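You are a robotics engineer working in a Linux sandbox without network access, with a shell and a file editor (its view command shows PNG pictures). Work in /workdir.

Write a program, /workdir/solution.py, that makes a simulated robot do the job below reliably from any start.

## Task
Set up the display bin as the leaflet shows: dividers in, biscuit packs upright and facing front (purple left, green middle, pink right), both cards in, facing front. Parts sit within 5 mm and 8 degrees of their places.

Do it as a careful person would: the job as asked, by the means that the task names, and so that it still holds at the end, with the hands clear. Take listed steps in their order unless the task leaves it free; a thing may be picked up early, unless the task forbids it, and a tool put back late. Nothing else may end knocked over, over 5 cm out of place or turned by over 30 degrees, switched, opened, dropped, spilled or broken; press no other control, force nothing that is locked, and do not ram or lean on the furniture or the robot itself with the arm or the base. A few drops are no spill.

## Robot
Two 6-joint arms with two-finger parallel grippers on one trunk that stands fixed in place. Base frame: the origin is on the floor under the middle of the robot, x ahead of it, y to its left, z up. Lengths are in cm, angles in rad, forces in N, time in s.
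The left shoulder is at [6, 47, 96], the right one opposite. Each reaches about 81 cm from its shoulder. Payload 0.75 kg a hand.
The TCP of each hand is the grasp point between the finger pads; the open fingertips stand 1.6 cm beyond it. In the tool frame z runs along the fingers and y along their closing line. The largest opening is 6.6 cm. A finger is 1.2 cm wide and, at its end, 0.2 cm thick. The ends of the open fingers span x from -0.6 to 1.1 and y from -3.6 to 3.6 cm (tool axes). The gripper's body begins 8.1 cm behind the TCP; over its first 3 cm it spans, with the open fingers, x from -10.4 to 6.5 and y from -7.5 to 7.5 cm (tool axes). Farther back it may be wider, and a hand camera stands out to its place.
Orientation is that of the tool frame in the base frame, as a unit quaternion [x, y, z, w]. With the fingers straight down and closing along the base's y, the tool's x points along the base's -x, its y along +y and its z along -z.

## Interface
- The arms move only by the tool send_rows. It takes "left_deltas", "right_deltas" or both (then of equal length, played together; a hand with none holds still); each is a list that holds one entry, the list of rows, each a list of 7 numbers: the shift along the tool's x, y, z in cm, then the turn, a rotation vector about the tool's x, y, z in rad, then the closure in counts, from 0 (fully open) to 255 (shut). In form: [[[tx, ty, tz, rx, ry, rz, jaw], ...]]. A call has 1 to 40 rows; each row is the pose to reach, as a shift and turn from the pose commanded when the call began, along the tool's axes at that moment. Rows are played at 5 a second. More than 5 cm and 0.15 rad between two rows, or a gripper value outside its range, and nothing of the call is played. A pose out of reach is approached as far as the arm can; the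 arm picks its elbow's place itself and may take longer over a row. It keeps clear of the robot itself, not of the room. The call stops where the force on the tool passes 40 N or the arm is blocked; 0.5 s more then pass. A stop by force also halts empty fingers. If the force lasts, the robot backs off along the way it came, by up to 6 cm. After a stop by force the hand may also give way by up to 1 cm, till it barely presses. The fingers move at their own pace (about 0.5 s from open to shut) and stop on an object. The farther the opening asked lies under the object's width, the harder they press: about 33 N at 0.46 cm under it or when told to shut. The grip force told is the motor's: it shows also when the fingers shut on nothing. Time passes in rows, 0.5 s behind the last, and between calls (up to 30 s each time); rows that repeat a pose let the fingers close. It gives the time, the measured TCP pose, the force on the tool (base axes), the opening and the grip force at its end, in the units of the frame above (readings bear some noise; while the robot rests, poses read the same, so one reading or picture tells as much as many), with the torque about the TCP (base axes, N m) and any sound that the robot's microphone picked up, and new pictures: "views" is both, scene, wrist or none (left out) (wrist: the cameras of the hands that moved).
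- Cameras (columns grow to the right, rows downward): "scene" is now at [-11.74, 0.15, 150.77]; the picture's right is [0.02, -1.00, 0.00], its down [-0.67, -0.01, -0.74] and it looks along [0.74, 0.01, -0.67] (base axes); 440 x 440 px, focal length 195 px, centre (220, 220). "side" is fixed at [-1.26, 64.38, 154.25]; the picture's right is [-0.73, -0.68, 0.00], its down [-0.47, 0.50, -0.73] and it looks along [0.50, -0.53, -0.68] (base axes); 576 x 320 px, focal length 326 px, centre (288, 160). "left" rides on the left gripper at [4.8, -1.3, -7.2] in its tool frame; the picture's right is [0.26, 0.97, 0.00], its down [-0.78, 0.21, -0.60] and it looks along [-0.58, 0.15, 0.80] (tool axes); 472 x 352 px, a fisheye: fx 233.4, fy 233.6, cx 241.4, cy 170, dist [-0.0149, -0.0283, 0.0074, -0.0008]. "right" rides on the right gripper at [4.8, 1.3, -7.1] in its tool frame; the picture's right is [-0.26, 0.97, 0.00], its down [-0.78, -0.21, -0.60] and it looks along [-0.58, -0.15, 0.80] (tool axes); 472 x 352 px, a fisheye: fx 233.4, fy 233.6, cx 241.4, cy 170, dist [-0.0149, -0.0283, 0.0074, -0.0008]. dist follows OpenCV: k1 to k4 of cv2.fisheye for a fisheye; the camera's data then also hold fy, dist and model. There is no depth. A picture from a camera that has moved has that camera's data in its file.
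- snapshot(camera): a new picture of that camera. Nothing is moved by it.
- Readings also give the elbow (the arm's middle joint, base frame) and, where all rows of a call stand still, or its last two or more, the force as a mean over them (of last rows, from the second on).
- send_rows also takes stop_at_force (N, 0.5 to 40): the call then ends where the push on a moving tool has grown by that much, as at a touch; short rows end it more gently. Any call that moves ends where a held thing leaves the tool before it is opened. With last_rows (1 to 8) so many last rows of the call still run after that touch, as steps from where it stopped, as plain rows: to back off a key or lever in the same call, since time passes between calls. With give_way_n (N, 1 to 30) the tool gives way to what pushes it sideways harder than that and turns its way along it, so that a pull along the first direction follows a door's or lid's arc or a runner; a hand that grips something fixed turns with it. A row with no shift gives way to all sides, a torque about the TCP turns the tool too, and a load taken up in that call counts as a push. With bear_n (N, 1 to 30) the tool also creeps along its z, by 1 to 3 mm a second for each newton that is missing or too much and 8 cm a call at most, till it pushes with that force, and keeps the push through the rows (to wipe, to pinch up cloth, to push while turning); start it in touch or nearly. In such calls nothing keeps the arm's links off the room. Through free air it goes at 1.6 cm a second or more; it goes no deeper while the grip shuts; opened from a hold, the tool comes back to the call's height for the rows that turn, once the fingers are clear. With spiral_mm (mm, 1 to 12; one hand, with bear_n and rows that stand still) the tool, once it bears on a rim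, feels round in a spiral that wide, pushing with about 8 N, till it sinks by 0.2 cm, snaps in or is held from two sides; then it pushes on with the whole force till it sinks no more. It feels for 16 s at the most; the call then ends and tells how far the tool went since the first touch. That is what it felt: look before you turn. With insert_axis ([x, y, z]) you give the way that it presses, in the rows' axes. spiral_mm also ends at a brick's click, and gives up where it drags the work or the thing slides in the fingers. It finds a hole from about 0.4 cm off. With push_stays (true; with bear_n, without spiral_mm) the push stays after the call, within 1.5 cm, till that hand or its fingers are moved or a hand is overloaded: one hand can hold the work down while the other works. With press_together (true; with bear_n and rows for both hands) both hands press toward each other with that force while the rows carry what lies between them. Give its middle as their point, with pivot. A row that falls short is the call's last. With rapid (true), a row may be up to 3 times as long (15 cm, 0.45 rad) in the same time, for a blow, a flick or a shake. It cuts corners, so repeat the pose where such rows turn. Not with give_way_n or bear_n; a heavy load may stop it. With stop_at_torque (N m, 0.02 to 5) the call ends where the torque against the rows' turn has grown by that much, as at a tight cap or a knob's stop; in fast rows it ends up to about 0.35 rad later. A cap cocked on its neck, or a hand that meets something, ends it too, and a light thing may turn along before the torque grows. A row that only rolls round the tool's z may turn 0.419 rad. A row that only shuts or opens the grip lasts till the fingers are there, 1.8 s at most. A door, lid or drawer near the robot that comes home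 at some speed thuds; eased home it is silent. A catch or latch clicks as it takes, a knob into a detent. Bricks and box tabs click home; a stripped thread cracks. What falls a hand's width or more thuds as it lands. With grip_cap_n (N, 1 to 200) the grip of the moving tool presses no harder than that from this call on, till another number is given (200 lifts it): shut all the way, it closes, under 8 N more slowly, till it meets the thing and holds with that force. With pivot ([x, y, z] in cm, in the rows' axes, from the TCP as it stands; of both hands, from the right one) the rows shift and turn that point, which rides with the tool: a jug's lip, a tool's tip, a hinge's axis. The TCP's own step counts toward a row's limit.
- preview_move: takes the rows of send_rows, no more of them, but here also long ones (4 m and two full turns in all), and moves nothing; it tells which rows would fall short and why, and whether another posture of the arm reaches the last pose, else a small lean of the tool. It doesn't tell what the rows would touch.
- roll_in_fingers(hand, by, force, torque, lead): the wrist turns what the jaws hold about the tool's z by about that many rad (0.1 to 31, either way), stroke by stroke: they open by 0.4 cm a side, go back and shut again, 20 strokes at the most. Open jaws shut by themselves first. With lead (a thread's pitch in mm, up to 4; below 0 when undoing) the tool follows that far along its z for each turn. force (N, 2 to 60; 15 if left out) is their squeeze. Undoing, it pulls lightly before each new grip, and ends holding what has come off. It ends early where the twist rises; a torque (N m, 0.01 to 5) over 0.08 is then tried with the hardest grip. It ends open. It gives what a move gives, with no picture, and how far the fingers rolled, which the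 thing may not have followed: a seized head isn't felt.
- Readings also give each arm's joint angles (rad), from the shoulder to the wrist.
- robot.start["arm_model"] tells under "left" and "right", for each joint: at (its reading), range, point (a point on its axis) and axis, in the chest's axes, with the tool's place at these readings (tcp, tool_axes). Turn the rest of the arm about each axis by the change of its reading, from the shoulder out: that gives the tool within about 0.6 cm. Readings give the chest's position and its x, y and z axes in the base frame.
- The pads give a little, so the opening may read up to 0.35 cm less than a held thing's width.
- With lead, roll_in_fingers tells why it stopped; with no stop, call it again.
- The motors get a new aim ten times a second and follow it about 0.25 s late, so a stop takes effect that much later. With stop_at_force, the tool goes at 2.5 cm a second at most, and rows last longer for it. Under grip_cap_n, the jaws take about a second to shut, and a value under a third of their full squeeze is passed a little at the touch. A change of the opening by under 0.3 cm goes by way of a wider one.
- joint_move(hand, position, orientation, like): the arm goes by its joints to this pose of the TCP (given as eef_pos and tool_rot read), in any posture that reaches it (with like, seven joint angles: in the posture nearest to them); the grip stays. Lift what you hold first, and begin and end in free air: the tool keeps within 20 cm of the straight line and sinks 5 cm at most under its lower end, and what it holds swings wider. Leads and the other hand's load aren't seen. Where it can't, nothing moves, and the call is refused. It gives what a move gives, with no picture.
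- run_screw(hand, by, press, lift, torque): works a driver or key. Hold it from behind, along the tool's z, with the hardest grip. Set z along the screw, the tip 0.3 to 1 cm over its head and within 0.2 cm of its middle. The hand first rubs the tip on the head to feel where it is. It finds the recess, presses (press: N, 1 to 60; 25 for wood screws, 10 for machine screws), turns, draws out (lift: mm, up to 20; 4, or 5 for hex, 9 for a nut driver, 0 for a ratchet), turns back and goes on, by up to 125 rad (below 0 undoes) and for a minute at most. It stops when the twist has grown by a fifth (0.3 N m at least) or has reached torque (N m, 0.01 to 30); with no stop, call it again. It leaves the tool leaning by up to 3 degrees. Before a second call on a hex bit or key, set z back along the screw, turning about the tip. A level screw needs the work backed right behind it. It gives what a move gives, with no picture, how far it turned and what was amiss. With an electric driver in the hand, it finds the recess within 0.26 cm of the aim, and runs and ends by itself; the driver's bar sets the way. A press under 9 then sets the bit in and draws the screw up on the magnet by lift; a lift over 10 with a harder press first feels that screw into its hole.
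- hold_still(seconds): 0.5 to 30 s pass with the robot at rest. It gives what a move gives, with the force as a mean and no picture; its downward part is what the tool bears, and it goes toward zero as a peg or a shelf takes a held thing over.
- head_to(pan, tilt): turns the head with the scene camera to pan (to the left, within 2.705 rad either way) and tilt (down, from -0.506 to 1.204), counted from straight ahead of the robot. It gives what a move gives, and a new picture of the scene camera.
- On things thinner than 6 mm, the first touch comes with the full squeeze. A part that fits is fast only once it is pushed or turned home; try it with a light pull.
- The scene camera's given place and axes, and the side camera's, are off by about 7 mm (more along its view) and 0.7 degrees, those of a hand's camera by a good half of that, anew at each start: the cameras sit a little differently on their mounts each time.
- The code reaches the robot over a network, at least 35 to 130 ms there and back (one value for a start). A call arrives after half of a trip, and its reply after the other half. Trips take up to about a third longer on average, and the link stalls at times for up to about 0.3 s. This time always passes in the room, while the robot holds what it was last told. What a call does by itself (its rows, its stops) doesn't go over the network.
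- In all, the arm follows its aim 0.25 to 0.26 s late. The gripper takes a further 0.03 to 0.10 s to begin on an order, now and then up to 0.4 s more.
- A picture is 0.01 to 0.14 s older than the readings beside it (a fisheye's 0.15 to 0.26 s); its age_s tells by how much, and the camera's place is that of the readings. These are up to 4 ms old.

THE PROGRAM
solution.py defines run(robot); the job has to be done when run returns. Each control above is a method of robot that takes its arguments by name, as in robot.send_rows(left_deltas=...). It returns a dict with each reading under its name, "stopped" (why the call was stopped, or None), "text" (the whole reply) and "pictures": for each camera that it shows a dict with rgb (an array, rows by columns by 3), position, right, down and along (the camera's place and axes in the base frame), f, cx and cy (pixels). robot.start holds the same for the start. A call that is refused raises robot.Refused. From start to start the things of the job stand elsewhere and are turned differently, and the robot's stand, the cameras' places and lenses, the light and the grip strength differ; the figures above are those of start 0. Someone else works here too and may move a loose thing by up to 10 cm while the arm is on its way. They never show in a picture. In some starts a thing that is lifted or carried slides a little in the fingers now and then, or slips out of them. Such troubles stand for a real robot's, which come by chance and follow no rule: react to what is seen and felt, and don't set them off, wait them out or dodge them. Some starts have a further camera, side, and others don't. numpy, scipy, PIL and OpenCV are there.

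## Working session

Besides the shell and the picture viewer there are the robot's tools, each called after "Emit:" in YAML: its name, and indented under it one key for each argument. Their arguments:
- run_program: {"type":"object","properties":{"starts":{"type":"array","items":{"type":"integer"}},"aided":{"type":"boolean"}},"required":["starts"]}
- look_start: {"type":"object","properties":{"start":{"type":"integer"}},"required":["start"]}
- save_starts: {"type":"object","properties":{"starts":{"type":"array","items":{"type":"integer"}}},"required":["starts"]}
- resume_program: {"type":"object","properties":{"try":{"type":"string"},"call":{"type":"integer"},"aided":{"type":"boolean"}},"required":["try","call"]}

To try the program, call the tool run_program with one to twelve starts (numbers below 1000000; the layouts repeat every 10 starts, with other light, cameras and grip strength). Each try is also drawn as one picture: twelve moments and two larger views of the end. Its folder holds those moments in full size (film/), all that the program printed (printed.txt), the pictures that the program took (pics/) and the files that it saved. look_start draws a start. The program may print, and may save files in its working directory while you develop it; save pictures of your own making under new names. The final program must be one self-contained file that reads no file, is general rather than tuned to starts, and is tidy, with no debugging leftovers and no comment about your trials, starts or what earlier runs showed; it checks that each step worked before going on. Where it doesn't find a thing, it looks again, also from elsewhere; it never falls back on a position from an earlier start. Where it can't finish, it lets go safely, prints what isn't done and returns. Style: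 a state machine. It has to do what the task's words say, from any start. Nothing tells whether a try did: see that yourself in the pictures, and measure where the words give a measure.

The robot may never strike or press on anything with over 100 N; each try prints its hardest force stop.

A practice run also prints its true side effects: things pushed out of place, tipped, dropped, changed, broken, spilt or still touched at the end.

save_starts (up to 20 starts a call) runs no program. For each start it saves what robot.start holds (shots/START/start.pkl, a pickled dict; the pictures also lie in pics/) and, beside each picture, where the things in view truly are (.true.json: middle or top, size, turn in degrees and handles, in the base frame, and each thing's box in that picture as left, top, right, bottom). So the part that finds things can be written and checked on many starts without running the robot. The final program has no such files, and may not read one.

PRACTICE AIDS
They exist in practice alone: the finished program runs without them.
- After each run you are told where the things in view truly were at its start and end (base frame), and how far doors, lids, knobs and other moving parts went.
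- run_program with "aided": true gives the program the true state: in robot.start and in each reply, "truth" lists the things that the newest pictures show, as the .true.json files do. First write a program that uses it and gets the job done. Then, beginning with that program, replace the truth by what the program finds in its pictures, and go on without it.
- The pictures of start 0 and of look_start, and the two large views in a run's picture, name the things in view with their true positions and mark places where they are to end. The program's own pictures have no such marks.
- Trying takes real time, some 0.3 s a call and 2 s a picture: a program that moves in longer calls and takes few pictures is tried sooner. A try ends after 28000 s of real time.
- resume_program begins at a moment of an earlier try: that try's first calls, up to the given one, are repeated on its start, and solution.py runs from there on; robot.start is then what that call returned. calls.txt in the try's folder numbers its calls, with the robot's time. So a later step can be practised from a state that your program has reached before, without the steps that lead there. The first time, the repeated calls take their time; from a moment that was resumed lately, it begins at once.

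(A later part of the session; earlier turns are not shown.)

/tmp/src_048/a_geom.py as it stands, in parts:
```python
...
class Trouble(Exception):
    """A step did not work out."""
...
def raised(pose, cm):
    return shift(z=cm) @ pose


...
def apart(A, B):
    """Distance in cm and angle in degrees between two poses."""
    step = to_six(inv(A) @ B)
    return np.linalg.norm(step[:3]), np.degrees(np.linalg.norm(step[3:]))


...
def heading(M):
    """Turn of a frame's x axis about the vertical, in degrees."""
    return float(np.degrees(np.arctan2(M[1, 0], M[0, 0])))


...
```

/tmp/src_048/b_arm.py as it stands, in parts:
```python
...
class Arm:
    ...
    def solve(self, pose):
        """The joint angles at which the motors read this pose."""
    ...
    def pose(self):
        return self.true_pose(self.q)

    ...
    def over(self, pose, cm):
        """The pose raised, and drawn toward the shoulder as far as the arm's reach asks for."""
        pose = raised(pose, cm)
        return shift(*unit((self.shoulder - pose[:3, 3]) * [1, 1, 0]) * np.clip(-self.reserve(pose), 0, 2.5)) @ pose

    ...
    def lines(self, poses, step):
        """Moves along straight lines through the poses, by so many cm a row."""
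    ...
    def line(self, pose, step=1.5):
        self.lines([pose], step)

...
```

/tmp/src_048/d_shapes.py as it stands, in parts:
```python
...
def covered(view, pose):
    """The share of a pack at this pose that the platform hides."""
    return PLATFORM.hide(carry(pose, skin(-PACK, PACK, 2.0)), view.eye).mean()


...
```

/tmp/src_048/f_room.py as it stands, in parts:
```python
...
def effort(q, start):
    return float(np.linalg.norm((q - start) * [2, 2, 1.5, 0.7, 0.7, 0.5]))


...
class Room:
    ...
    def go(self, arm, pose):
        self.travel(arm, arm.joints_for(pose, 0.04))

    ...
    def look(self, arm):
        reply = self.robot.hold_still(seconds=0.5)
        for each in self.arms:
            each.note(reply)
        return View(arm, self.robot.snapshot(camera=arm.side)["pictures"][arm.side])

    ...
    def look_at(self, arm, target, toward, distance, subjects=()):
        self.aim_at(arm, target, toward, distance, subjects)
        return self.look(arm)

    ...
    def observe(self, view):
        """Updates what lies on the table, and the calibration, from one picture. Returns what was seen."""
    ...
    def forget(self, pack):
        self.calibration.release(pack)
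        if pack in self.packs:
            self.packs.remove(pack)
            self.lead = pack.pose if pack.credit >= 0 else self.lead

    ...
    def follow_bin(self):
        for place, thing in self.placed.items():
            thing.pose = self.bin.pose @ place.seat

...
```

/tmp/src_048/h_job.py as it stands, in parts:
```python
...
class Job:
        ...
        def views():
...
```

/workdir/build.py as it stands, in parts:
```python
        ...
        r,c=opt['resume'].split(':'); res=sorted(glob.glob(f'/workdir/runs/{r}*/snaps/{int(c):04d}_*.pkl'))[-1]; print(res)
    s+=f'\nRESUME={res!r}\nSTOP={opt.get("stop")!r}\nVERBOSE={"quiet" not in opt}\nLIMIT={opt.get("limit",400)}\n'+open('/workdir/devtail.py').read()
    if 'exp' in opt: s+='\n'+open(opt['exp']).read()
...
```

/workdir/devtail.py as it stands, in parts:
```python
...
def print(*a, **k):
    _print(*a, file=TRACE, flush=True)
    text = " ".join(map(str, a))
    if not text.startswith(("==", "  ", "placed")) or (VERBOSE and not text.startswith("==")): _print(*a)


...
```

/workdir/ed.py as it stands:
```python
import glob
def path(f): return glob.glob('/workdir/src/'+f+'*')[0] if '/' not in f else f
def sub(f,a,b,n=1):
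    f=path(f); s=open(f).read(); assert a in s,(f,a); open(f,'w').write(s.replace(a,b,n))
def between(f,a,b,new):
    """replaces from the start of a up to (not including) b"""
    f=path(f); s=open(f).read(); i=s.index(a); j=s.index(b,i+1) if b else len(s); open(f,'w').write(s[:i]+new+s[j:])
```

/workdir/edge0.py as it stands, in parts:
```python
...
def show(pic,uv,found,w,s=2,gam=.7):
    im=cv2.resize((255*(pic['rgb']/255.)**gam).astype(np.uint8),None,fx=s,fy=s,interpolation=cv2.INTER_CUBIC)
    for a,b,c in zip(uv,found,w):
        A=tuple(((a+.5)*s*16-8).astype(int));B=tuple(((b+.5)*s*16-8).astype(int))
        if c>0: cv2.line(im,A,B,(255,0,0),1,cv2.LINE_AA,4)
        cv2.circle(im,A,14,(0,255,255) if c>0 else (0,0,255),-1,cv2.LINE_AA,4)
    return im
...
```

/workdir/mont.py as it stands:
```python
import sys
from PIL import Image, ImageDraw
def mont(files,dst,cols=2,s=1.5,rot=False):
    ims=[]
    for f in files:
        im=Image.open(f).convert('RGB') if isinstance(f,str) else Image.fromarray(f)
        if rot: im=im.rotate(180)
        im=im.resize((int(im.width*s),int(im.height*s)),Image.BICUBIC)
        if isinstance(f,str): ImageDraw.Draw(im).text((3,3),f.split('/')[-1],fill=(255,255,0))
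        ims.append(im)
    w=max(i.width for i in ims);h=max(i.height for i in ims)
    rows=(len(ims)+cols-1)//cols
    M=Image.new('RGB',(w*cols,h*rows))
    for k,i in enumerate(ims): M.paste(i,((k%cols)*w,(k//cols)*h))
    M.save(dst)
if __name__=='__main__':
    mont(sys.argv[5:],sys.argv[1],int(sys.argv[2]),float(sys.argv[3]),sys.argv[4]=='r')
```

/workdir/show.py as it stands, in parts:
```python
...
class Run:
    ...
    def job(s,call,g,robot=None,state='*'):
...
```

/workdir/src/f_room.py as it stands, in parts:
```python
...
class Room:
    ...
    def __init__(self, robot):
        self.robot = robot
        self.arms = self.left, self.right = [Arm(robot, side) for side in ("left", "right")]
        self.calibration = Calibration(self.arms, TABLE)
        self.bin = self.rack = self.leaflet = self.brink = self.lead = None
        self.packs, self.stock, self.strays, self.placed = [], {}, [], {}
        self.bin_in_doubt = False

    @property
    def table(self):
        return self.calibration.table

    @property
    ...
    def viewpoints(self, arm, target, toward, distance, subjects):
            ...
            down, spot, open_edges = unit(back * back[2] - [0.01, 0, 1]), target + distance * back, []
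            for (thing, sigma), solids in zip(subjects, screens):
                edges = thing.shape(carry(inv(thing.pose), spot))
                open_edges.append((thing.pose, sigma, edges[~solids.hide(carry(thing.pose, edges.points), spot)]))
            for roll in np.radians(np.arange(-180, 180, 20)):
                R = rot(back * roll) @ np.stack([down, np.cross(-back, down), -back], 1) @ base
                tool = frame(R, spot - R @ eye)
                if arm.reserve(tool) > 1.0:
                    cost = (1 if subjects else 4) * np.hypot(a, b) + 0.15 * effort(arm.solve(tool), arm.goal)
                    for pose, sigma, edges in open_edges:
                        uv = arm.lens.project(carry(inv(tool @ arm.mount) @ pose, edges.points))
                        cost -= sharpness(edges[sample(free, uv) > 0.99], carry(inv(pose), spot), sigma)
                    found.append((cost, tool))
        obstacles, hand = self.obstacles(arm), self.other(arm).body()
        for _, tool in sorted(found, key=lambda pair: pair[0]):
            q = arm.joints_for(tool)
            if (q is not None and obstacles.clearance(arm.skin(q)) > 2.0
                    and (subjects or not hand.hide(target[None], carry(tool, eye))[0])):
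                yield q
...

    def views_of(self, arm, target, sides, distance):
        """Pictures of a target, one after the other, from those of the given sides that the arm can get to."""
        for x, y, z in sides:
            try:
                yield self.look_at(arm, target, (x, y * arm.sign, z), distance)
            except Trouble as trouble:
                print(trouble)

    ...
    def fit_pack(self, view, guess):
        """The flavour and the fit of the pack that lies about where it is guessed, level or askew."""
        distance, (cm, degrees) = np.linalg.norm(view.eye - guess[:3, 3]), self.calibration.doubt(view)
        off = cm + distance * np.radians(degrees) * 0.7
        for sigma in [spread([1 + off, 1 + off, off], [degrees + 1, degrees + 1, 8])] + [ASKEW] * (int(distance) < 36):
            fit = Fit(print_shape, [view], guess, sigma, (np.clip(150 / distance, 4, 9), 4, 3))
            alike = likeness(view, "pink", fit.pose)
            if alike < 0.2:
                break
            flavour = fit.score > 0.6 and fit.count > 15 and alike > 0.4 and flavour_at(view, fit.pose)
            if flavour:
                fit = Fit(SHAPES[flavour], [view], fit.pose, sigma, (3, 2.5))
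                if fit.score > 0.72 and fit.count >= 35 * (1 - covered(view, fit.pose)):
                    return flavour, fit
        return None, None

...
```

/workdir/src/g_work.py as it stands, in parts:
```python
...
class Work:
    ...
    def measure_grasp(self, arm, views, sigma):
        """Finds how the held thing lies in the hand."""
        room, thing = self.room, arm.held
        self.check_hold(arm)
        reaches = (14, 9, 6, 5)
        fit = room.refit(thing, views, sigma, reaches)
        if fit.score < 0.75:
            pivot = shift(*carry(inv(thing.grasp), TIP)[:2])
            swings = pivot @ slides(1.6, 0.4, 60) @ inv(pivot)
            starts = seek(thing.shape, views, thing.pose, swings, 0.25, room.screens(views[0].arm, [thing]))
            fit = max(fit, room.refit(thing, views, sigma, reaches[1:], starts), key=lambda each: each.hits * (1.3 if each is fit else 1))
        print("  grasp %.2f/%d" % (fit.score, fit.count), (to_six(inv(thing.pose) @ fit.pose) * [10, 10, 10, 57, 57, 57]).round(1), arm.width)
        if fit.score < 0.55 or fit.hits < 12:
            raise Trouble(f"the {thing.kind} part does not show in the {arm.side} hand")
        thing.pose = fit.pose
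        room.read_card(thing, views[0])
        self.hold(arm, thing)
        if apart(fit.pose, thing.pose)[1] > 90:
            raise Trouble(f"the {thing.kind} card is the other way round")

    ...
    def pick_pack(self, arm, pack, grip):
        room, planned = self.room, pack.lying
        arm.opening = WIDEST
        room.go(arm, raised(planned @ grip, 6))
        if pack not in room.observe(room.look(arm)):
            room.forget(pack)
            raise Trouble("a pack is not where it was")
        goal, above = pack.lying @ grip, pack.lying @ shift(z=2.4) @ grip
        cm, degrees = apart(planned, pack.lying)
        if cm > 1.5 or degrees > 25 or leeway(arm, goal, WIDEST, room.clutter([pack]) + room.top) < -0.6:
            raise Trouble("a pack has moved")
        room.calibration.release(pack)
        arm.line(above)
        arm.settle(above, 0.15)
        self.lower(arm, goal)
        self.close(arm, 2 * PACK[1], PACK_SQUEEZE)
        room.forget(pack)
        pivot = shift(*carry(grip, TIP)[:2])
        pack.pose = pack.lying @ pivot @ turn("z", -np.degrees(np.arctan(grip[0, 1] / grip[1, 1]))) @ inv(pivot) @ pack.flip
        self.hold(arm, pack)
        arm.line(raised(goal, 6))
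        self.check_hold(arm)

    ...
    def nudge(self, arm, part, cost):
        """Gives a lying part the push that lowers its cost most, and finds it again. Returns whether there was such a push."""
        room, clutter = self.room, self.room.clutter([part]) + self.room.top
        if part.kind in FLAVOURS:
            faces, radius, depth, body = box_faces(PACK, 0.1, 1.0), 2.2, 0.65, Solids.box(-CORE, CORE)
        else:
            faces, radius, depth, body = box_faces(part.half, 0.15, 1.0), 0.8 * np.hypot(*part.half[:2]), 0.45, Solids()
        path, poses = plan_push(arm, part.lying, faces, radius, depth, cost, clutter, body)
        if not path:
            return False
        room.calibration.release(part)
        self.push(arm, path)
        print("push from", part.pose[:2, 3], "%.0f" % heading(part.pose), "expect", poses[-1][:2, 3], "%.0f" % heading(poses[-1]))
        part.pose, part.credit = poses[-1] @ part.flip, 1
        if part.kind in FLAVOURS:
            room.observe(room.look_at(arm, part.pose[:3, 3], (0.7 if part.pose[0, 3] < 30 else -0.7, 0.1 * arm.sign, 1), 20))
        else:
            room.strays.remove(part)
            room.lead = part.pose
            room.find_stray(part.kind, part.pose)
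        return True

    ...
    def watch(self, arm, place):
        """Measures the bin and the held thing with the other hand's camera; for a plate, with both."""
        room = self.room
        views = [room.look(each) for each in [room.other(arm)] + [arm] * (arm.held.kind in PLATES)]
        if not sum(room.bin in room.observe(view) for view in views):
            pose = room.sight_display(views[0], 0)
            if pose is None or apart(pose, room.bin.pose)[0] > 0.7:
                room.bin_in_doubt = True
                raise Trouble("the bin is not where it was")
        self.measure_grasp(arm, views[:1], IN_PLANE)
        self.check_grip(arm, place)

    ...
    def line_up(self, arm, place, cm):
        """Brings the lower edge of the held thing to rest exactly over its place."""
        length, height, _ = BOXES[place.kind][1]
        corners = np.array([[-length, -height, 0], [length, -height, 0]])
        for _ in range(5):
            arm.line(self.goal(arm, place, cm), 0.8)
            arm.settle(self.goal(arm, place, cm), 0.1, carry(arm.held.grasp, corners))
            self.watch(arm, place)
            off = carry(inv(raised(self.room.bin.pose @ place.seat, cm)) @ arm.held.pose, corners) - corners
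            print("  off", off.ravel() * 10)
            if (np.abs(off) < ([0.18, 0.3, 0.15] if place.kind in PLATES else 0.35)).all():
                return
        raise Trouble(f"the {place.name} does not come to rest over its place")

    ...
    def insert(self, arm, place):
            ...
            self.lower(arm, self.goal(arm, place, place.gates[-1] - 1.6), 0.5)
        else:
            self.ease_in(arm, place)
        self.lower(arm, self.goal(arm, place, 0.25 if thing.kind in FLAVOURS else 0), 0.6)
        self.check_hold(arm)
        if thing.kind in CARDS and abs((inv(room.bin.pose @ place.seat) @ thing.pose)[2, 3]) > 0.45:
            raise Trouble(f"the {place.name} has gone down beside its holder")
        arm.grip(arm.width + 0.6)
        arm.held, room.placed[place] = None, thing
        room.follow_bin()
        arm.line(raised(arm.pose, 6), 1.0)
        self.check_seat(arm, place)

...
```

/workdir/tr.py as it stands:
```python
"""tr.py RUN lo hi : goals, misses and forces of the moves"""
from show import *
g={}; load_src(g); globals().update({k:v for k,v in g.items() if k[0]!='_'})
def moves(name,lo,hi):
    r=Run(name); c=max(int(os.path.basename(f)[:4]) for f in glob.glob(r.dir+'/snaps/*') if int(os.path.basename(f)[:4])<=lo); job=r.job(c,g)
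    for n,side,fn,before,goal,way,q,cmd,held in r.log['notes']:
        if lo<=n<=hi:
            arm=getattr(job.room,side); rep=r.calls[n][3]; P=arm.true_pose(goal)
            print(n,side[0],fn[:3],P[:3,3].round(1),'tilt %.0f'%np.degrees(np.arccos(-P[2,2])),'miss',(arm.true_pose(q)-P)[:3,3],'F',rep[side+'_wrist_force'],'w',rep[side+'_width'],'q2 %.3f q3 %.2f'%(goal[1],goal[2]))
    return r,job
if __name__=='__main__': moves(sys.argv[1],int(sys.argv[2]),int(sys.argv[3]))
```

```bash
cd /workdir && cat show.py | head -60; python - <<'E'
from tr import *
r=Run('048_start52')
for f in r.log['fits']:
    if f['n'] in (899,904,907): print(f['n'],f['kind'],'%.2f/%d'%(f['score'],f['count']),f['guess'][:3,3].round(1),round(heading(f['guess'])),f['pose'][:3,3].round(1),round(heading(f['pose'])),f['pose'][2,2].round(2))
E
python show.py 048_start52 a 2 1.4 899 904
```

```text
"""show.py RUN out cols scale n1 n2 ... (call numbers of snapshots, ranges a-b allowed) [raw] [crop=x0,y0,x1,y1]"""
from devtools import *
from PIL import Image
from mont import mont
class Run:
    def __init__(s,name):
        s.dir=sorted(glob.glob(f'/workdir/runs/{name}*'))[0]; s.log=pickle.load(open(s.dir+'/log.pkl','rb')); s.files=None
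        s.views={v['n']:v for v in s.log['views']}; s.calls={c[0]:c for c in s.log['calls']}
    def rgb(s,n):
        v=s.views[n]; F=sorted(glob.glob(f"{s.dir}/pics/*_{v['side']}.png"),key=lambda f:int(os.path.basename(f).split('_')[0]))
        mine=[w['n'] for w in s.log['views'] if w['side']==v['side']]; k=mine.index(n)-len(mine)
        for f in ([F[k]] if -k<=len(F) else [])+F:
            a=np.asarray(Image.open(f).convert('RGB'))
            if int(a.astype(np.int64).sum())==v['sum']: return a
    def view(s,n,g,arm=None):
        v=s.views[n]
        if arm is None:
            class F: start=pickle.load(open('/workdir/shots/0/start.pkl','rb'))
            arm=g['Arm'](F,v['side']); arm.mount,arm.error=v['mount'],v['error']; arm.lens=g['Lens'](dict(v['pic'],rgb=s.rgb(n)))
        arm.q,arm.width=v['q'],v['width']; V=g['View'](arm,dict(v['pic'],rgb=s.rgb(n))); V.number=n; return V
    def states(s,name=''): return sorted((int(os.path.basename(f)[:4]),os.path.basename(f)[5:-4]) for f in glob.glob(s.dir+f'/snaps/*{name}*'))
    def job(s,call,g,robot=None,state='*'):
        f=sorted(glob.glob(f'{s.dir}/snaps/{call:04d}_{state}.pkl'))[-1] if call>=0 else sorted(glob.glob(f'{s.dir}/snaps/*.pkl'))[-1]
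        class U(pickle.Unpickler):
            def persistent_load(u,p): return robot if p=='robot' else None if p=='none' else g['PLACES'][p] if isinstance(p,int) else g[p]
        job=U(open(f,'rb')).load()[1]
        vars(job.room).setdefault("bin_in_doubt", False); vars(job.room).setdefault("strays", []); vars(job.room).setdefault("brink", None); vars(job).setdefault("failed_passes", 0)
        for t in [*job.room.parts, job.room.bin, job.room.rack, job.room.leaflet, job.room.left.held, job.room.right.held]:
            if t and not hasattr(t, "way_round_known"): t.way_round_known, t.rest = True, g['Thing'](t.kind, None).rest
        if "pack" in vars(job): job.part = vars(job).pop("pack")
        return job
    def painted(s,n,sc,raw=False,crop=None):
        im=cv2.resize((255*(s.rgb(n)/255.)**.8).astype(np.uint8),None,fx=sc,fy=sc,interpolation=cv2.INTER_CUBIC); best={}
        for f in s.log['fits']:
            if f['n']==n and f['uv'] is not None:
                key=(f['kind'],) if f['kind'] in('bin','group') else (f['kind'],*np.round(f['pose'][:3,3]/3))
                if key not in best or f['hits']>=best[key]['hits']: best[key]=f
        if not raw:
            for f in best.values():
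                for a in f['uv'].astype(float): cv2.circle(im,tuple(((a+.5)*sc*16-8).astype(int)),13,(0,255,255) if f['score']>.7 else (255,0,0),-1,cv2.LINE_AA,4)
        im=np.ascontiguousarray(im[::-1,::-1])
        if crop: im=np.ascontiguousarray(im[int(crop[1]*sc):int(crop[3]*sc),int(crop[0]*sc):int(crop[2]*sc)])
        cv2.putText(im,'%d%s '%(n,s.views[n]['side'][0])+' '.join('%s%.2f/%d'%(f['kind'][:2],f['score'],f['count']) for f in best.values()),(3,14),0,.45,(255,255,0),1,cv2.LINE_AA)
        return im
if __name__=='__main__':
    r=Run(sys.argv[1]); N=[]; crop=None
    for a in sys.argv[5:]:
        if a.startswith('crop='): crop=[int(x) for x in a[5:].split(',')]
        elif a!='raw': lo,hi=(a.split('-')*2)[:2]; N+=[n for n in r.views if int(lo)<=n<=int(hi)]
    print(N); mont([r.painted(n,float(sys.argv[4]),'raw' in sys.argv,crop) for n in N],f'/workdir/v/{sys.argv[2]}.png',int(sys.argv[3]),1)
899 group 1.00/21 [64.8 21.9 75.2] -87 [64.8 21.9 75.2] -89 1.0
899 pink 0.91/32 [64.8 21.9 75.2] -89 [64.8 22.  75.3] -88 1.0
899 group 1.00/19 [64.8 21.9 75.2] -87 [64.8 22.1 75.2] -89 1.0
899 pink 1.00/31 [64.8 22.1 75.2] -89 [64.7 22.3 75.4] -87 1.0
899 group 0.51/25 [64.7 22.3 75.2] 0 [64.9 22.7 75.2] 3 -1.0
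899 group 0.47/31 [64.7 22.3 75.2] 180 [64.9 22.8 75.2] -178 -1.0
899 group 0.54/24 [64.7 22.3 75.2] -90 [64.8 21.9 75.2] -89 -1.0
899 group 1.00/21 [64.7 22.3 75.2] -90 [64.8 21.9 75.2] -89 1.0
899 pink 0.85/34 [64.8 21.9 75.2] -89 [64.8 21.9 75.2] -88 1.0
899 group 1.00/19 [64.7 22.3 75.2] -90 [64.7 22.1 75.2] -90 1.0
899 pink 0.94/31 [64.7 22.1 75.2] -90 [64.7 22.3 75.3] -87 1.0
899 bin 0.81/21 [43.  -0.2 74.2] 3 [43.1 -0.2 74. ] 2 1.0
904 group 1.00/40 [64.7 22.  75.2] -90 [64.8 21.9 75.2] -88 1.0
904 pink 1.00/64 [64.8 21.9 75.2] -88 [64.8 21.9 75.2] -87 1.0
904 group 0.30/27 [73.3 22.7 75.2] 180 [73.6 22.7 75.2] 180 -1.0
904 group 0.23/37 [73.3 22.7 75.2] 90 [73.4 22.9 75.2] 91 -1.0
904 group 0.31/26 [73.3 22.7 75.2] 0 [73.6 22.6 75.2] 0 -1.0
904 group 0.21/39 [73.3 22.7 75.2] -90 [73.3 22.9 75.2] -89 -1.0
904 group 0.25/24 [73.7  8.  75.2] -165 [73.7  8.1 75.2] -166 -1.0
904 group 0.20/20 [73.7  8.  75.2] 15 [73.7  8.  75.2] 14 -1.0
904 bin 0.40/24 [43.  -0.2 74.2] 3 [43.1 -0.1 74.2] 3 1.0
907 group 1.00/21 [64.8 21.9 75.2] -87 [64.8 21.9 75.2] -89 1.0
907 pink 0.88/33 [64.8 21.9 75.2] -89 [64.8 22.  75.2] -88 1.0
907 group 1.00/20 [64.8 21.9 75.2] -87 [64.8 22.1 75.2] -89 1.0
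907 pink 0.97/32 [64.8 22.1 75.2] -89 [64.7 22.3 75.3] -87 1.0
907 group 0.53/26 [64.7 22.3 75.2] 0 [64.9 22.8 75.2] 2 -1.0
907 group 0.50/32 [64.7 22.3 75.2] 180 [64.9 22.8 75.2] -178 -1.0
907 group 0.54/24 [64.7 22.3 75.2] -90 [64.8 21.9 75.2] -89 -1.0
907 group 1.00/22 [64.7 22.3 75.2] -90 [64.8 21.9 75.2] -89 1.0
907 pink 0.85/33 [64.8 21.9 75.2] -89 [64.8 22.  75.2] -88 1.0
907 group 1.00/19 [64.7 22.3 75.2] -90 [64.7 22.1 75.2] -90 1.0
907 pink 0.94/31 [64.7 22.1 75.2] -90 [64.7 22.3 75.3] -87 1.0
907 bin 0.86/21 [43.  -0.2 74.2] 3 [43.1 -0.2 74. ] 2 1.0
[899, 904]
```

View /workdir/v/a.png

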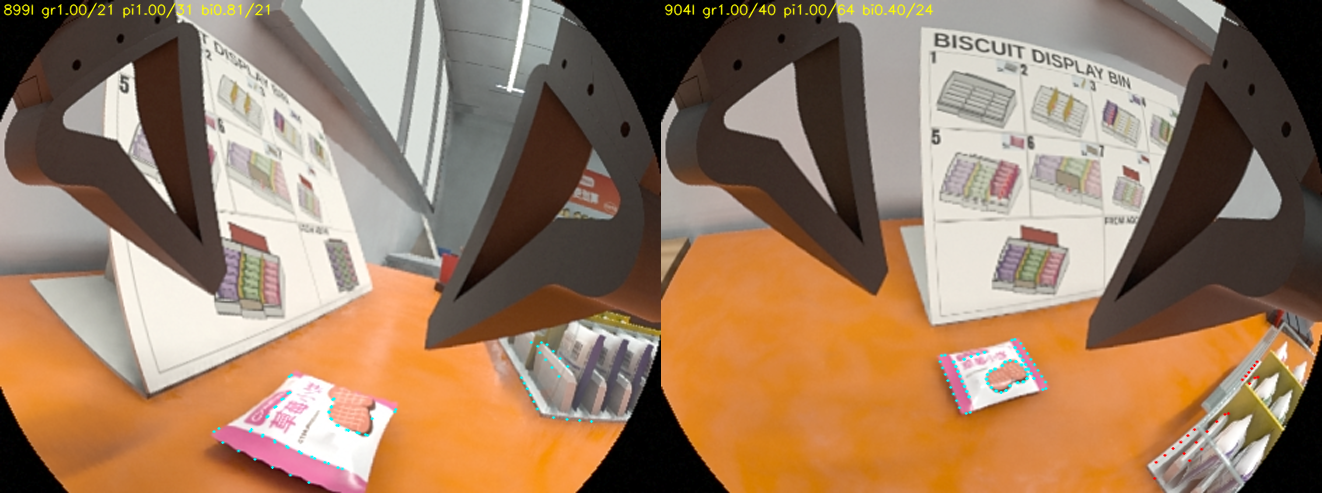

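```bash
cd /workdir && sed -n 125,254p src/b_arm.py; sed -n 48,169p src/e_world.py
```

```text
        """The solids of the forearm and the hand, as they stand or at the given joint angles."""
        q = self.q if q is None else q
        return (HAND_BODY + finger_bodies(self.width)).at(self.true_pose(q)) + FOREARM_BODY.at(self.links(q)[1])

    def joints_for(self, pose, slack=0.0):
        """Joint angles that truly bring the tool to the pose, or None where it is out of reach."""
        zeros = self.error[:6] * ERROR_SIZES[:6]
        aim = pose
        for _ in range(3):
            q = self.solve(aim) - zeros
            if (q < LOWEST - slack - 0.15).any() or (q > HIGHEST + slack + 0.15).any():
                return None
            miss = pose @ inv(self.true_pose(q))
            aim = miss @ aim
        q = self.solve(aim) - zeros
        inside = (q > LOWEST - slack).all() and (q < HIGHEST + slack).all()
        return q if inside else None

    def reserve(self, pose):
        """About how many cm the pose lies inside the arm's reach; below zero outside it."""
        q = self.solve(pose) - self.error[:6] * ERROR_SIZES[:6]
        wrist = np.linalg.norm(pose[:3, 3] - HAND * pose[:3, 2] - self.shoulder)
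        return min(59.8 - wrist, 30 * (HIGHEST - q).min(), 30 * np.delete(q - LOWEST, 2).min())

    def over(self, pose, cm):
        """The pose raised, and drawn toward the shoulder as far as the arm's reach asks for."""
        pose = raised(pose, cm)
        return shift(*unit((self.shoulder - pose[:3, 3]) * [1, 1, 0]) * np.clip(-self.reserve(pose), 0, 2.5)) @ pose

    def command(self, q, way):
        """The pose to ask for so that the joints, moving the given ways, come to rest at q."""
        load = self.loads(q)
        sag = np.array([0, 1 + 25 * load[0], 5.4 + 3.6 * load[1], 9.5 * load[2], 1 + 4.6 * load[3], 0])
        friction = np.array([1.7, 2.8 + 13.7 * load[0], 7.2 + 2.1 * load[1], 2.3, 3.0, 3.3])
        asked = q + (way * friction - sag) / 1000
        asked[1] = min(asked[1], HIGHEST[1] + 0.02)
        asked[2] = max(asked[2], 0.3)
        return self.read_pose(asked)

    def sync(self):
        """Makes the commanded pose known again; the hand has to be in free air."""
        aim = self.command(self.q, np.zeros(6))
        quaternion = Rotation.from_matrix(aim[:3, :3]).as_quat()
        try:
            self.note(self.robot.joint_move(hand=self.side, position=aim[:3, 3].tolist(), orientation=quaternion.tolist()))
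        except self.robot.Refused:
            aim = self.read_pose(self.q)
        self.aim, self.goal, self.way, self.lost = aim, self.q, np.zeros(6), False

    def send(self, aims, **options):
        """Plays commanded poses as rows. Returns whether all were played."""
        poses = []
        for aim in aims:
            last = poses[-1] if poses else self.aim
            cm, degrees = apart(last, aim)
            count = int(max(cm / 4.6, degrees / 8.0)) + 1
            poses += [blend(last, aim, (i + 1) / count) for i in range(count)]
        jaw = 255 * (1 - self.opening / WIDEST)
        while poses:
            rows = [to_six(inv(self.aim) @ pose) for pose in poses[:40]]
            count = next((i for i, row in enumerate(rows) if np.linalg.norm(row[3:]) > 2.0), len(rows))
            rows = [[*map(float, row), float(jaw)] for row in rows[:count]]
            reply = self.robot.send_rows(**{self.side + "_deltas": [rows]}, **options)
            self.note(reply)
            self.aim, poses = poses[count - 1], poses[count:]
            if reply["stopped"] or "out of reach" in reply["text"]:
                self.aim, self.goal, self.way = self.command(self.q, np.zeros(6)), self.q, np.zeros(6)
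                self.lost = True
                return False
        return True

    def follow(self, path, **options):
        """Moves through a list of joint angles, making up for the joints' sag and friction."""
        aims = []
        for q in path:
            self.way = np.clip(self.way + (q - self.goal) / 0.002, -1, 1)
            self.goal = q
            aims.append(self.command(q, self.way))
        return self.send(aims, **options)

    def joint_path(self, q, start=None):
        start = self.goal if start is None else start
        count = int(np.max(np.abs(q - start) * [16, 16, 12, 9, 9, 8])) + 2
        parts = np.arange(1, count + 1) / count
        return [start + (q - start) * part for part in 0.5 * parts + 0.25 * (1 - np.cos(np.pi * parts))]

    def lines(self, poses, step):
        """Moves along straight lines through the poses, by so many cm a row."""
        path = []
        for start, end in zip([self.true_pose(self.goal), *poses], poses):
            cm, degrees = apart(start, end)
            count = int(max(cm / step, degrees / (5 * step))) + 1
            path += [self.joints_for(blend(start, end, (i + 1) / count), 0.05) for i in range(count)]
        if any(q is None for q in path):
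            raise Trouble(f"the {self.side} hand cannot reach along its way")
        if not self.follow(path):
            raise Trouble(f"the {self.side} hand was stopped")

    def line(self, pose, step=1.5):
        self.lines([pose], step)

    def haul(self, pose):
        """Goes to the pose against a steady drag, asking for as much more as the hand has lagged."""
        start = self.pose
        for part in [*np.linspace(0, 1, int(apart(start, pose)[0] / 1.5) + 2)[1:], 1]:
            lag = np.clip((self.true_pose(self.goal) - self.pose)[:3, 3], -1.5, 1.5)
            self.line(shift(*lag) @ blend(start, pose, part), 0.5)

    def miss(self, pose, points):
        """How far points that ride with the tool are from where they would be with the tool at the pose."""
        return np.linalg.norm(carry(self.pose, points) - carry(pose, points), axis=1).max()

    def settle(self, pose, tolerance, points=((0, 0, 1.0),), tries=5):
        """Corrects the hand's place by its readings."""
        q, extra = self.joints_for(pose, 0.04), np.zeros(6)
        for _ in range(tries):
            if q is None or self.miss(pose, points) < tolerance:
                break
            left = q - self.q
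            extra = np.where(extra * left > 0, extra, 0) + 0.35 * left
            self.goal, self.way = q, np.clip(left / 0.002, -1, 1)
            self.send([self.command(q + extra, self.way)])
        return self.miss(pose, points)

    def grip(self, opening, force=None):
        self.opening = opening
        self.send([self.aim], **({} if force is None else {"grip_cap_n": force}))
        return self.width



class Calibration:
    """A Kalman filter over both arms' errors, the table's height and the things that lie still on it."""

    def __init__(self, arms, table):
        self.arms, self.marks = arms, []
        self.fixed = len(arms) * len(ERROR_SIZES) + 1
        self.mean = np.r_[np.zeros(self.fixed - 1), table]
        self.cov = np.eye(self.fixed)

    @property
    def table(self):
        return self.mean[self.fixed - 1]

    def terms(self, arm):
        first = self.arms.index(arm) * len(ERROR_SIZES)
        return slice(first, first + len(ERROR_SIZES))

    def place(self, thing):
        first = self.fixed + 3 * self.marks.index(thing)
        return slice(first, first + 3)

    def grow(self, mean, sigma):
        self.mean = np.r_[self.mean, mean]
        self.cov = np.pad(self.cov, (0, len(mean))) + np.diag(np.r_[np.zeros(len(self.cov)), sigma] ** 2)

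    def shrink(self, part):
        self.mean = np.delete(self.mean, part)
        self.cov = np.delete(np.delete(self.cov, part, 0), part, 1)

    def release(self, *things):
        """Forgets that things lie still (all of them if none is named)."""
        for thing in things or list(self.marks):
            if thing in self.marks:
                self.shrink(self.place(thing))
                self.marks.remove(thing)

    def effects(self, view):
        """The shift and turn of the view's camera for each error of its arm."""
        arm = view.arm
        poses = [arm.true_pose(view.q, arm.error + step) @ arm.mount
                 for step in np.r_[[0 * arm.error], 0.01 * np.eye(len(arm.error))]]
        return np.array([np.r_[(P - poses[0])[:3, 3], rotvec(P[:3, :3] @ poses[0][:3, :3].T)] for P in poses[1:]]).T / 0.01

    def doubt(self, view):
        """How far off the camera's height over the table and its tilt may be, in cm and in degrees."""
        J = np.zeros((6, len(self.mean)))
        J[:, self.terms(view.arm)], J[2, self.fixed - 1] = self.effects(view), -1
        sigma = np.sqrt(np.diag(J @ self.cov @ J.T))
        return sigma[2] + 0.1, np.degrees(sigma[3:5].max()) + 0.2

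    def fuse(self, view, sightings):
        """Takes in (thing, fit) pairs of one view. Returns the things that do rest flat on the table."""
        arm, effects, to_camera = view.arm, self.effects(view), inv(view.pose)
        for thing, fit in sightings:
            if thing not in self.marks:
                self.marks.append(thing)
                self.grow([*fit.pose[:2, 3], heading(fit.pose)], [20, 20, 60])
        self.grow(np.zeros(6), spread(0.05, 0.1))

        def camera(mean):
            pose = arm.true_pose(view.q, mean[self.terms(arm)]) @ arm.mount
            return frame(rot(mean[-3:]) @ pose[:3, :3], pose[:3, 3] + mean[-6:-3])

        def resting(thing, mean):
            x, y, degrees = mean[self.place(thing)]
            return flat(x, y, mean[self.fixed - 1] + thing.rest, degrees) @ thing.flip

        def update(thing, seen, noise):
            mean = self.mean
            for _ in range(3):
                eye, pose = camera(mean), resting(thing, mean)
                lever = np.eye(6)
                lever[:3, 3:] = np.cross(np.eye(3), pose[:3, 3] - eye[:3, 3]).T
                J = np.zeros((6, len(mean)))
                J[:, self.terms(arm)], J[:, -6:], J[2, self.fixed - 1] = lever @ effects, lever, -1
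                J[[0, 1, 5], self.place(thing)] = -np.diag([1, 1, np.radians(1)])
                J = np.kron(np.eye(2), pose[:3, :3].T) @ J
                miss = to_six(inv(pose) @ eye @ seen) - J @ (mean - self.mean)
                weight = np.linalg.inv(J @ self.cov @ J.T + noise)
                gain = self.cov @ J.T @ weight
                mean = self.mean - gain @ miss
            if miss @ weight @ miss > 25:
                return False
            self.mean, self.cov = mean, self.cov - gain @ J @ self.cov
            self.cov = (self.cov + self.cov.T) / 2
            return True

        agreed = []
        for thing, fit in sorted(sightings, key=lambda pair: -pair[1].hits):
            noise = np.linalg.inv(fit.information + np.diag(spread(5.0, 20.0) ** -2))
            seen = to_camera @ fit.pose @ from_six(-noise @ fit.slope)
            noise = noise + np.diag(spread(0.04, 0.2 if thing.kind == "bin" else 0.8) ** 2)
            if not update(thing, seen, noise):
                part = self.place(thing)
                self.cov[part, part] += np.diag([20.0, 20.0, 60.0]) ** 2
                if not update(thing, seen, noise):
                    thing.pose = fit.pose
                    continue
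            agreed.append(thing)
        view.pose = camera(self.mean)
        self.shrink(slice(-6, None))
        for thing, _ in sightings:
            if thing not in agreed:
                self.release(thing)
        for thing in self.marks:
            thing.pose = resting(thing, self.mean)
        for each in self.arms:
            each.error = self.mean[self.terms(each)]
        return agreed


def calibrate_mount(arm, views):
    """Finds where the camera truly sits on the hand from the fingers in its pictures."""
    to_camera = inv(arm.mount)
    fit = Fit(lambda eye, view: finger_edges(view.width).at(to_camera), views, arm.mount, spread(0.4, 0.4),
              (30, 25, 20, 14, 10, 6, 4, 3, 3), own=True)
    if fit.score > 0.5:
        arm.mount = arm.mount @ inv(fit.pose) @ arm.mount
    return fit.score > 0.5
```

```bash
cd /workdir && cat > e1.py <<'E'
from ed import *
sub('g','''        if pack not in room.observe(room.look(arm)):
            room.forget(pack)
            raise Trouble("a pack is not where it was")
''','''        if pack not in room.observe(room.look(arm)):
            if pack not in room.look_down_at(arm, pack):
                room.forget(pack)
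                raise Trouble("a pack is not where it was")
            room.go(arm, raised(planned @ grip, 6))
''')
sub('g','''            room.observe(room.look_at(arm, part.pose[:3, 3], (0.7 if part.pose[0, 3] < 30 else -0.7, 0.1 * arm.sign, 1), 20))
''','''            room.look_down_at(arm, part)
''')
sub('f','''    def views_of(self''','''    def look_down_at(self, arm, pack):
        """Looks closely at the spot where a pack should lie. Returns what was seen."""
        return self.observe(self.look_at(arm, pack.pose[:3, 3], (0.7 if pack.pose[0, 3] < 30 else -0.7, 0.1 * arm.sign, 1), 20))

    def views_of(self''')
sub('f','''                if fit.score > 0.72 and fit.count >= 35 * (1 - covered(view, fit.pose)):''','''                expected = any(pack.kind == flavour and apart(pack.pose, fit.pose)[0] < 1.5 for pack in self.packs)
                if fit.score > 0.72 and fit.count >= (27 if expected else 35) * (1 - covered(view, fit.pose)):''')
sub('f','''        self.bin_in_doubt = False

    @property
    def table''','''        self.bin_in_doubt = False
        # Camera places that have not served for the part that is in work.
        self.shunned = []

    @property
    def table''')
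sub('f','''                    cost = (1 if subjects else 4) * np.hypot(a, b) + 0.15 * effort(arm.solve(tool), arm.goal)
''','''                    cost = (1 if subjects else 4) * np.hypot(a, b) + 0.15 * effort(arm.solve(tool), arm.goal)
                    cost += 1.5 * sum(np.linalg.norm(spot - other) < 6 for other in self.shunned)
''')
sub('g','''        if fit.score < 0.55 or fit.hits < 12:
''','''        if fit.score < 0.55 or fit.hits < 12:
            room.shunned.append(views[0].eye)
''')
sub('g','''                room.bin_in_doubt = True
                raise Trouble("the bin is not where it was")
        self.measure_grasp''','''                room.bin_in_doubt = True
                room.shunned.append(views[0].eye)
                raise Trouble("the bin is not where it was")
        self.measure_grasp''')
sub('g','[0.18, 0.3, 0.15]','[0.18, 0.45, 0.15]')
sub('g','''        arm.held, room.placed[place] = None, thing
        room.follow_bin()
        arm.line(raised(arm.pose, 6), 1.0)
''','''        arm.held, room.placed[place], room.shunned = None, thing, []
        room.follow_bin()
        arm.lines([raised(arm.pose, 3), arm.over(arm.pose, 6)], 1.0)
''')
sub('/workdir/devtail.py','vars(job.room).setdefault("brink", None)','vars(job.room).setdefault("brink", None); vars(job.room).setdefault("shunned", [])')
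sub('/workdir/show.py','vars(job.room).setdefault("brink", None)','vars(job.room).setdefault("brink", None); vars(job.room).setdefault("shunned", [])')
E
python e1.py; python tr.py 048_start53 1050 1063 | cut -c1-160; for s in 45 46 47 50 51 53 54; do grep -B2 -A7 "stopped\|shut to" runs/048_start$s/trace.txt | grep "^==\|stopped\|shut" | awk '{printf "%s ", ($1=="==") ? $2":"$3 : "["$0"]"}' | cut -c1-700; echo; done
```

```text
1050 r set [53.4 -1.3 89. ] tilt 36 miss [-0.16 -0.15 -0.18] F [1.8, 0.9, -2.2] w 0.22 q2 1.067 q3 0.51
1051 r set [53.4 -1.3 89. ] tilt 36 miss [0.02 0.   0.14] F [-4.0, -3.7, 0.1] w 0.22 q2 1.067 q3 0.51
1052 r set [53.4 -1.3 89. ] tilt 36 miss [-0.01  0.02 -0.18] F [-4.9, -3.2, 0.0] w 0.22 q2 1.067 q3 0.51
1053 r set [53.4 -1.3 89. ] tilt 36 miss [0.06 0.04 0.3 ] F [-6.7, -4.9, -0.7] w 0.22 q2 1.067 q3 0.51
1058 r fol [53.5 -1.2 87.6] tilt 36 miss [-0.2  -0.1  -1.27] F [5.7, 3.9, 1.7] w 0.22 q2 1.081 q3 0.53
1059 r fol [53.5 -1.2 86.3] tilt 36 miss [-0.01 -0.03 -0.05] F [5.1, 1.0, 8.9] w 0.22 q2 1.088 q3 0.56
1060 r gri [53.5 -1.2 86.3] tilt 36 miss [-0.16 -0.11 -0.42] F [-6.9, -4.7, 0.2] w 0.79 q2 1.088 q3 0.56
1063 r fol [52.7 -1.9 93.8] tilt 36 miss [-0.05  0.14  0.39] F [-1.4, 0.6, -3.2] w 0.79 q2 1.000 q3 0.48
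102:choose 102:shift_pack [left divider, shift_pack: the left fingers shut to 0.00 cm, not to 5.80] 109:recover 112:choose 112:shift_pack 115:recover 117:choose 117:search 387:choose 387:hand_over [  [call 389] stopped in row 10 (right hand): the held thing left the tool; the commanded pose is now the measured one []] [purple pack 3, hand_over: the right hand was stopped on its way] 389:recover 392:choose 392:search 403:choose 403:take_pack 403:shift_pack 410:put_down 635:choose 635:hand_over [  [call 636] stopped in row 3 (left hand): the held thing left the tool; the commanded pose is now the measured one []] [green pack 4, hand_over: the left hand was stopped on its way] 636:recover 639:c

361:choose 361:take_pack [purple pack 3, take_pack: the left fingers shut to 0.00 cm, not to 5.80] 368:recover 371:choose 371:take_pack 374:recover 376:choose 376:search 

400:choose 400:take_pack [purple pack 3, take_pack: the left fingers shut to 0.00 cm, not to 5.80] 406:recover 409:choose 409:take_pack 412:recover 414:choose 414:search 



260:choose 260:take_pack [  [call 267] stopped in row 4 (right hand): the held thing left the tool; the commanded pose is now the measured one []] [purple pack 5, take_pack: the right hand was stopped] 267:recover 270:choose 270:search 274:choose 274:take_pack 281:choose 281:hand_over 456:shift_pack 463:put_down [  [call 464] stopped in row 10 (left hand): the held thing left the tool; the commanded pose is now the measured one []] [purple pack 1, put_down: the left hand was stopped on its way] 464:recover 466:choose 466:search 470:choose 470:take_pack 480:choose 480:hand_over 

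466:choose 466:hand_over [  [call 467] stopped in row 7 (left hand): the held thing left the tool; the commanded pose is now the measured one []] [green pack 5, hand_over: the left hand was stopped on its way] 467:recover 470:choose 470:search 474:choose 474:take_pack 482:choose 482:hand_over 
```

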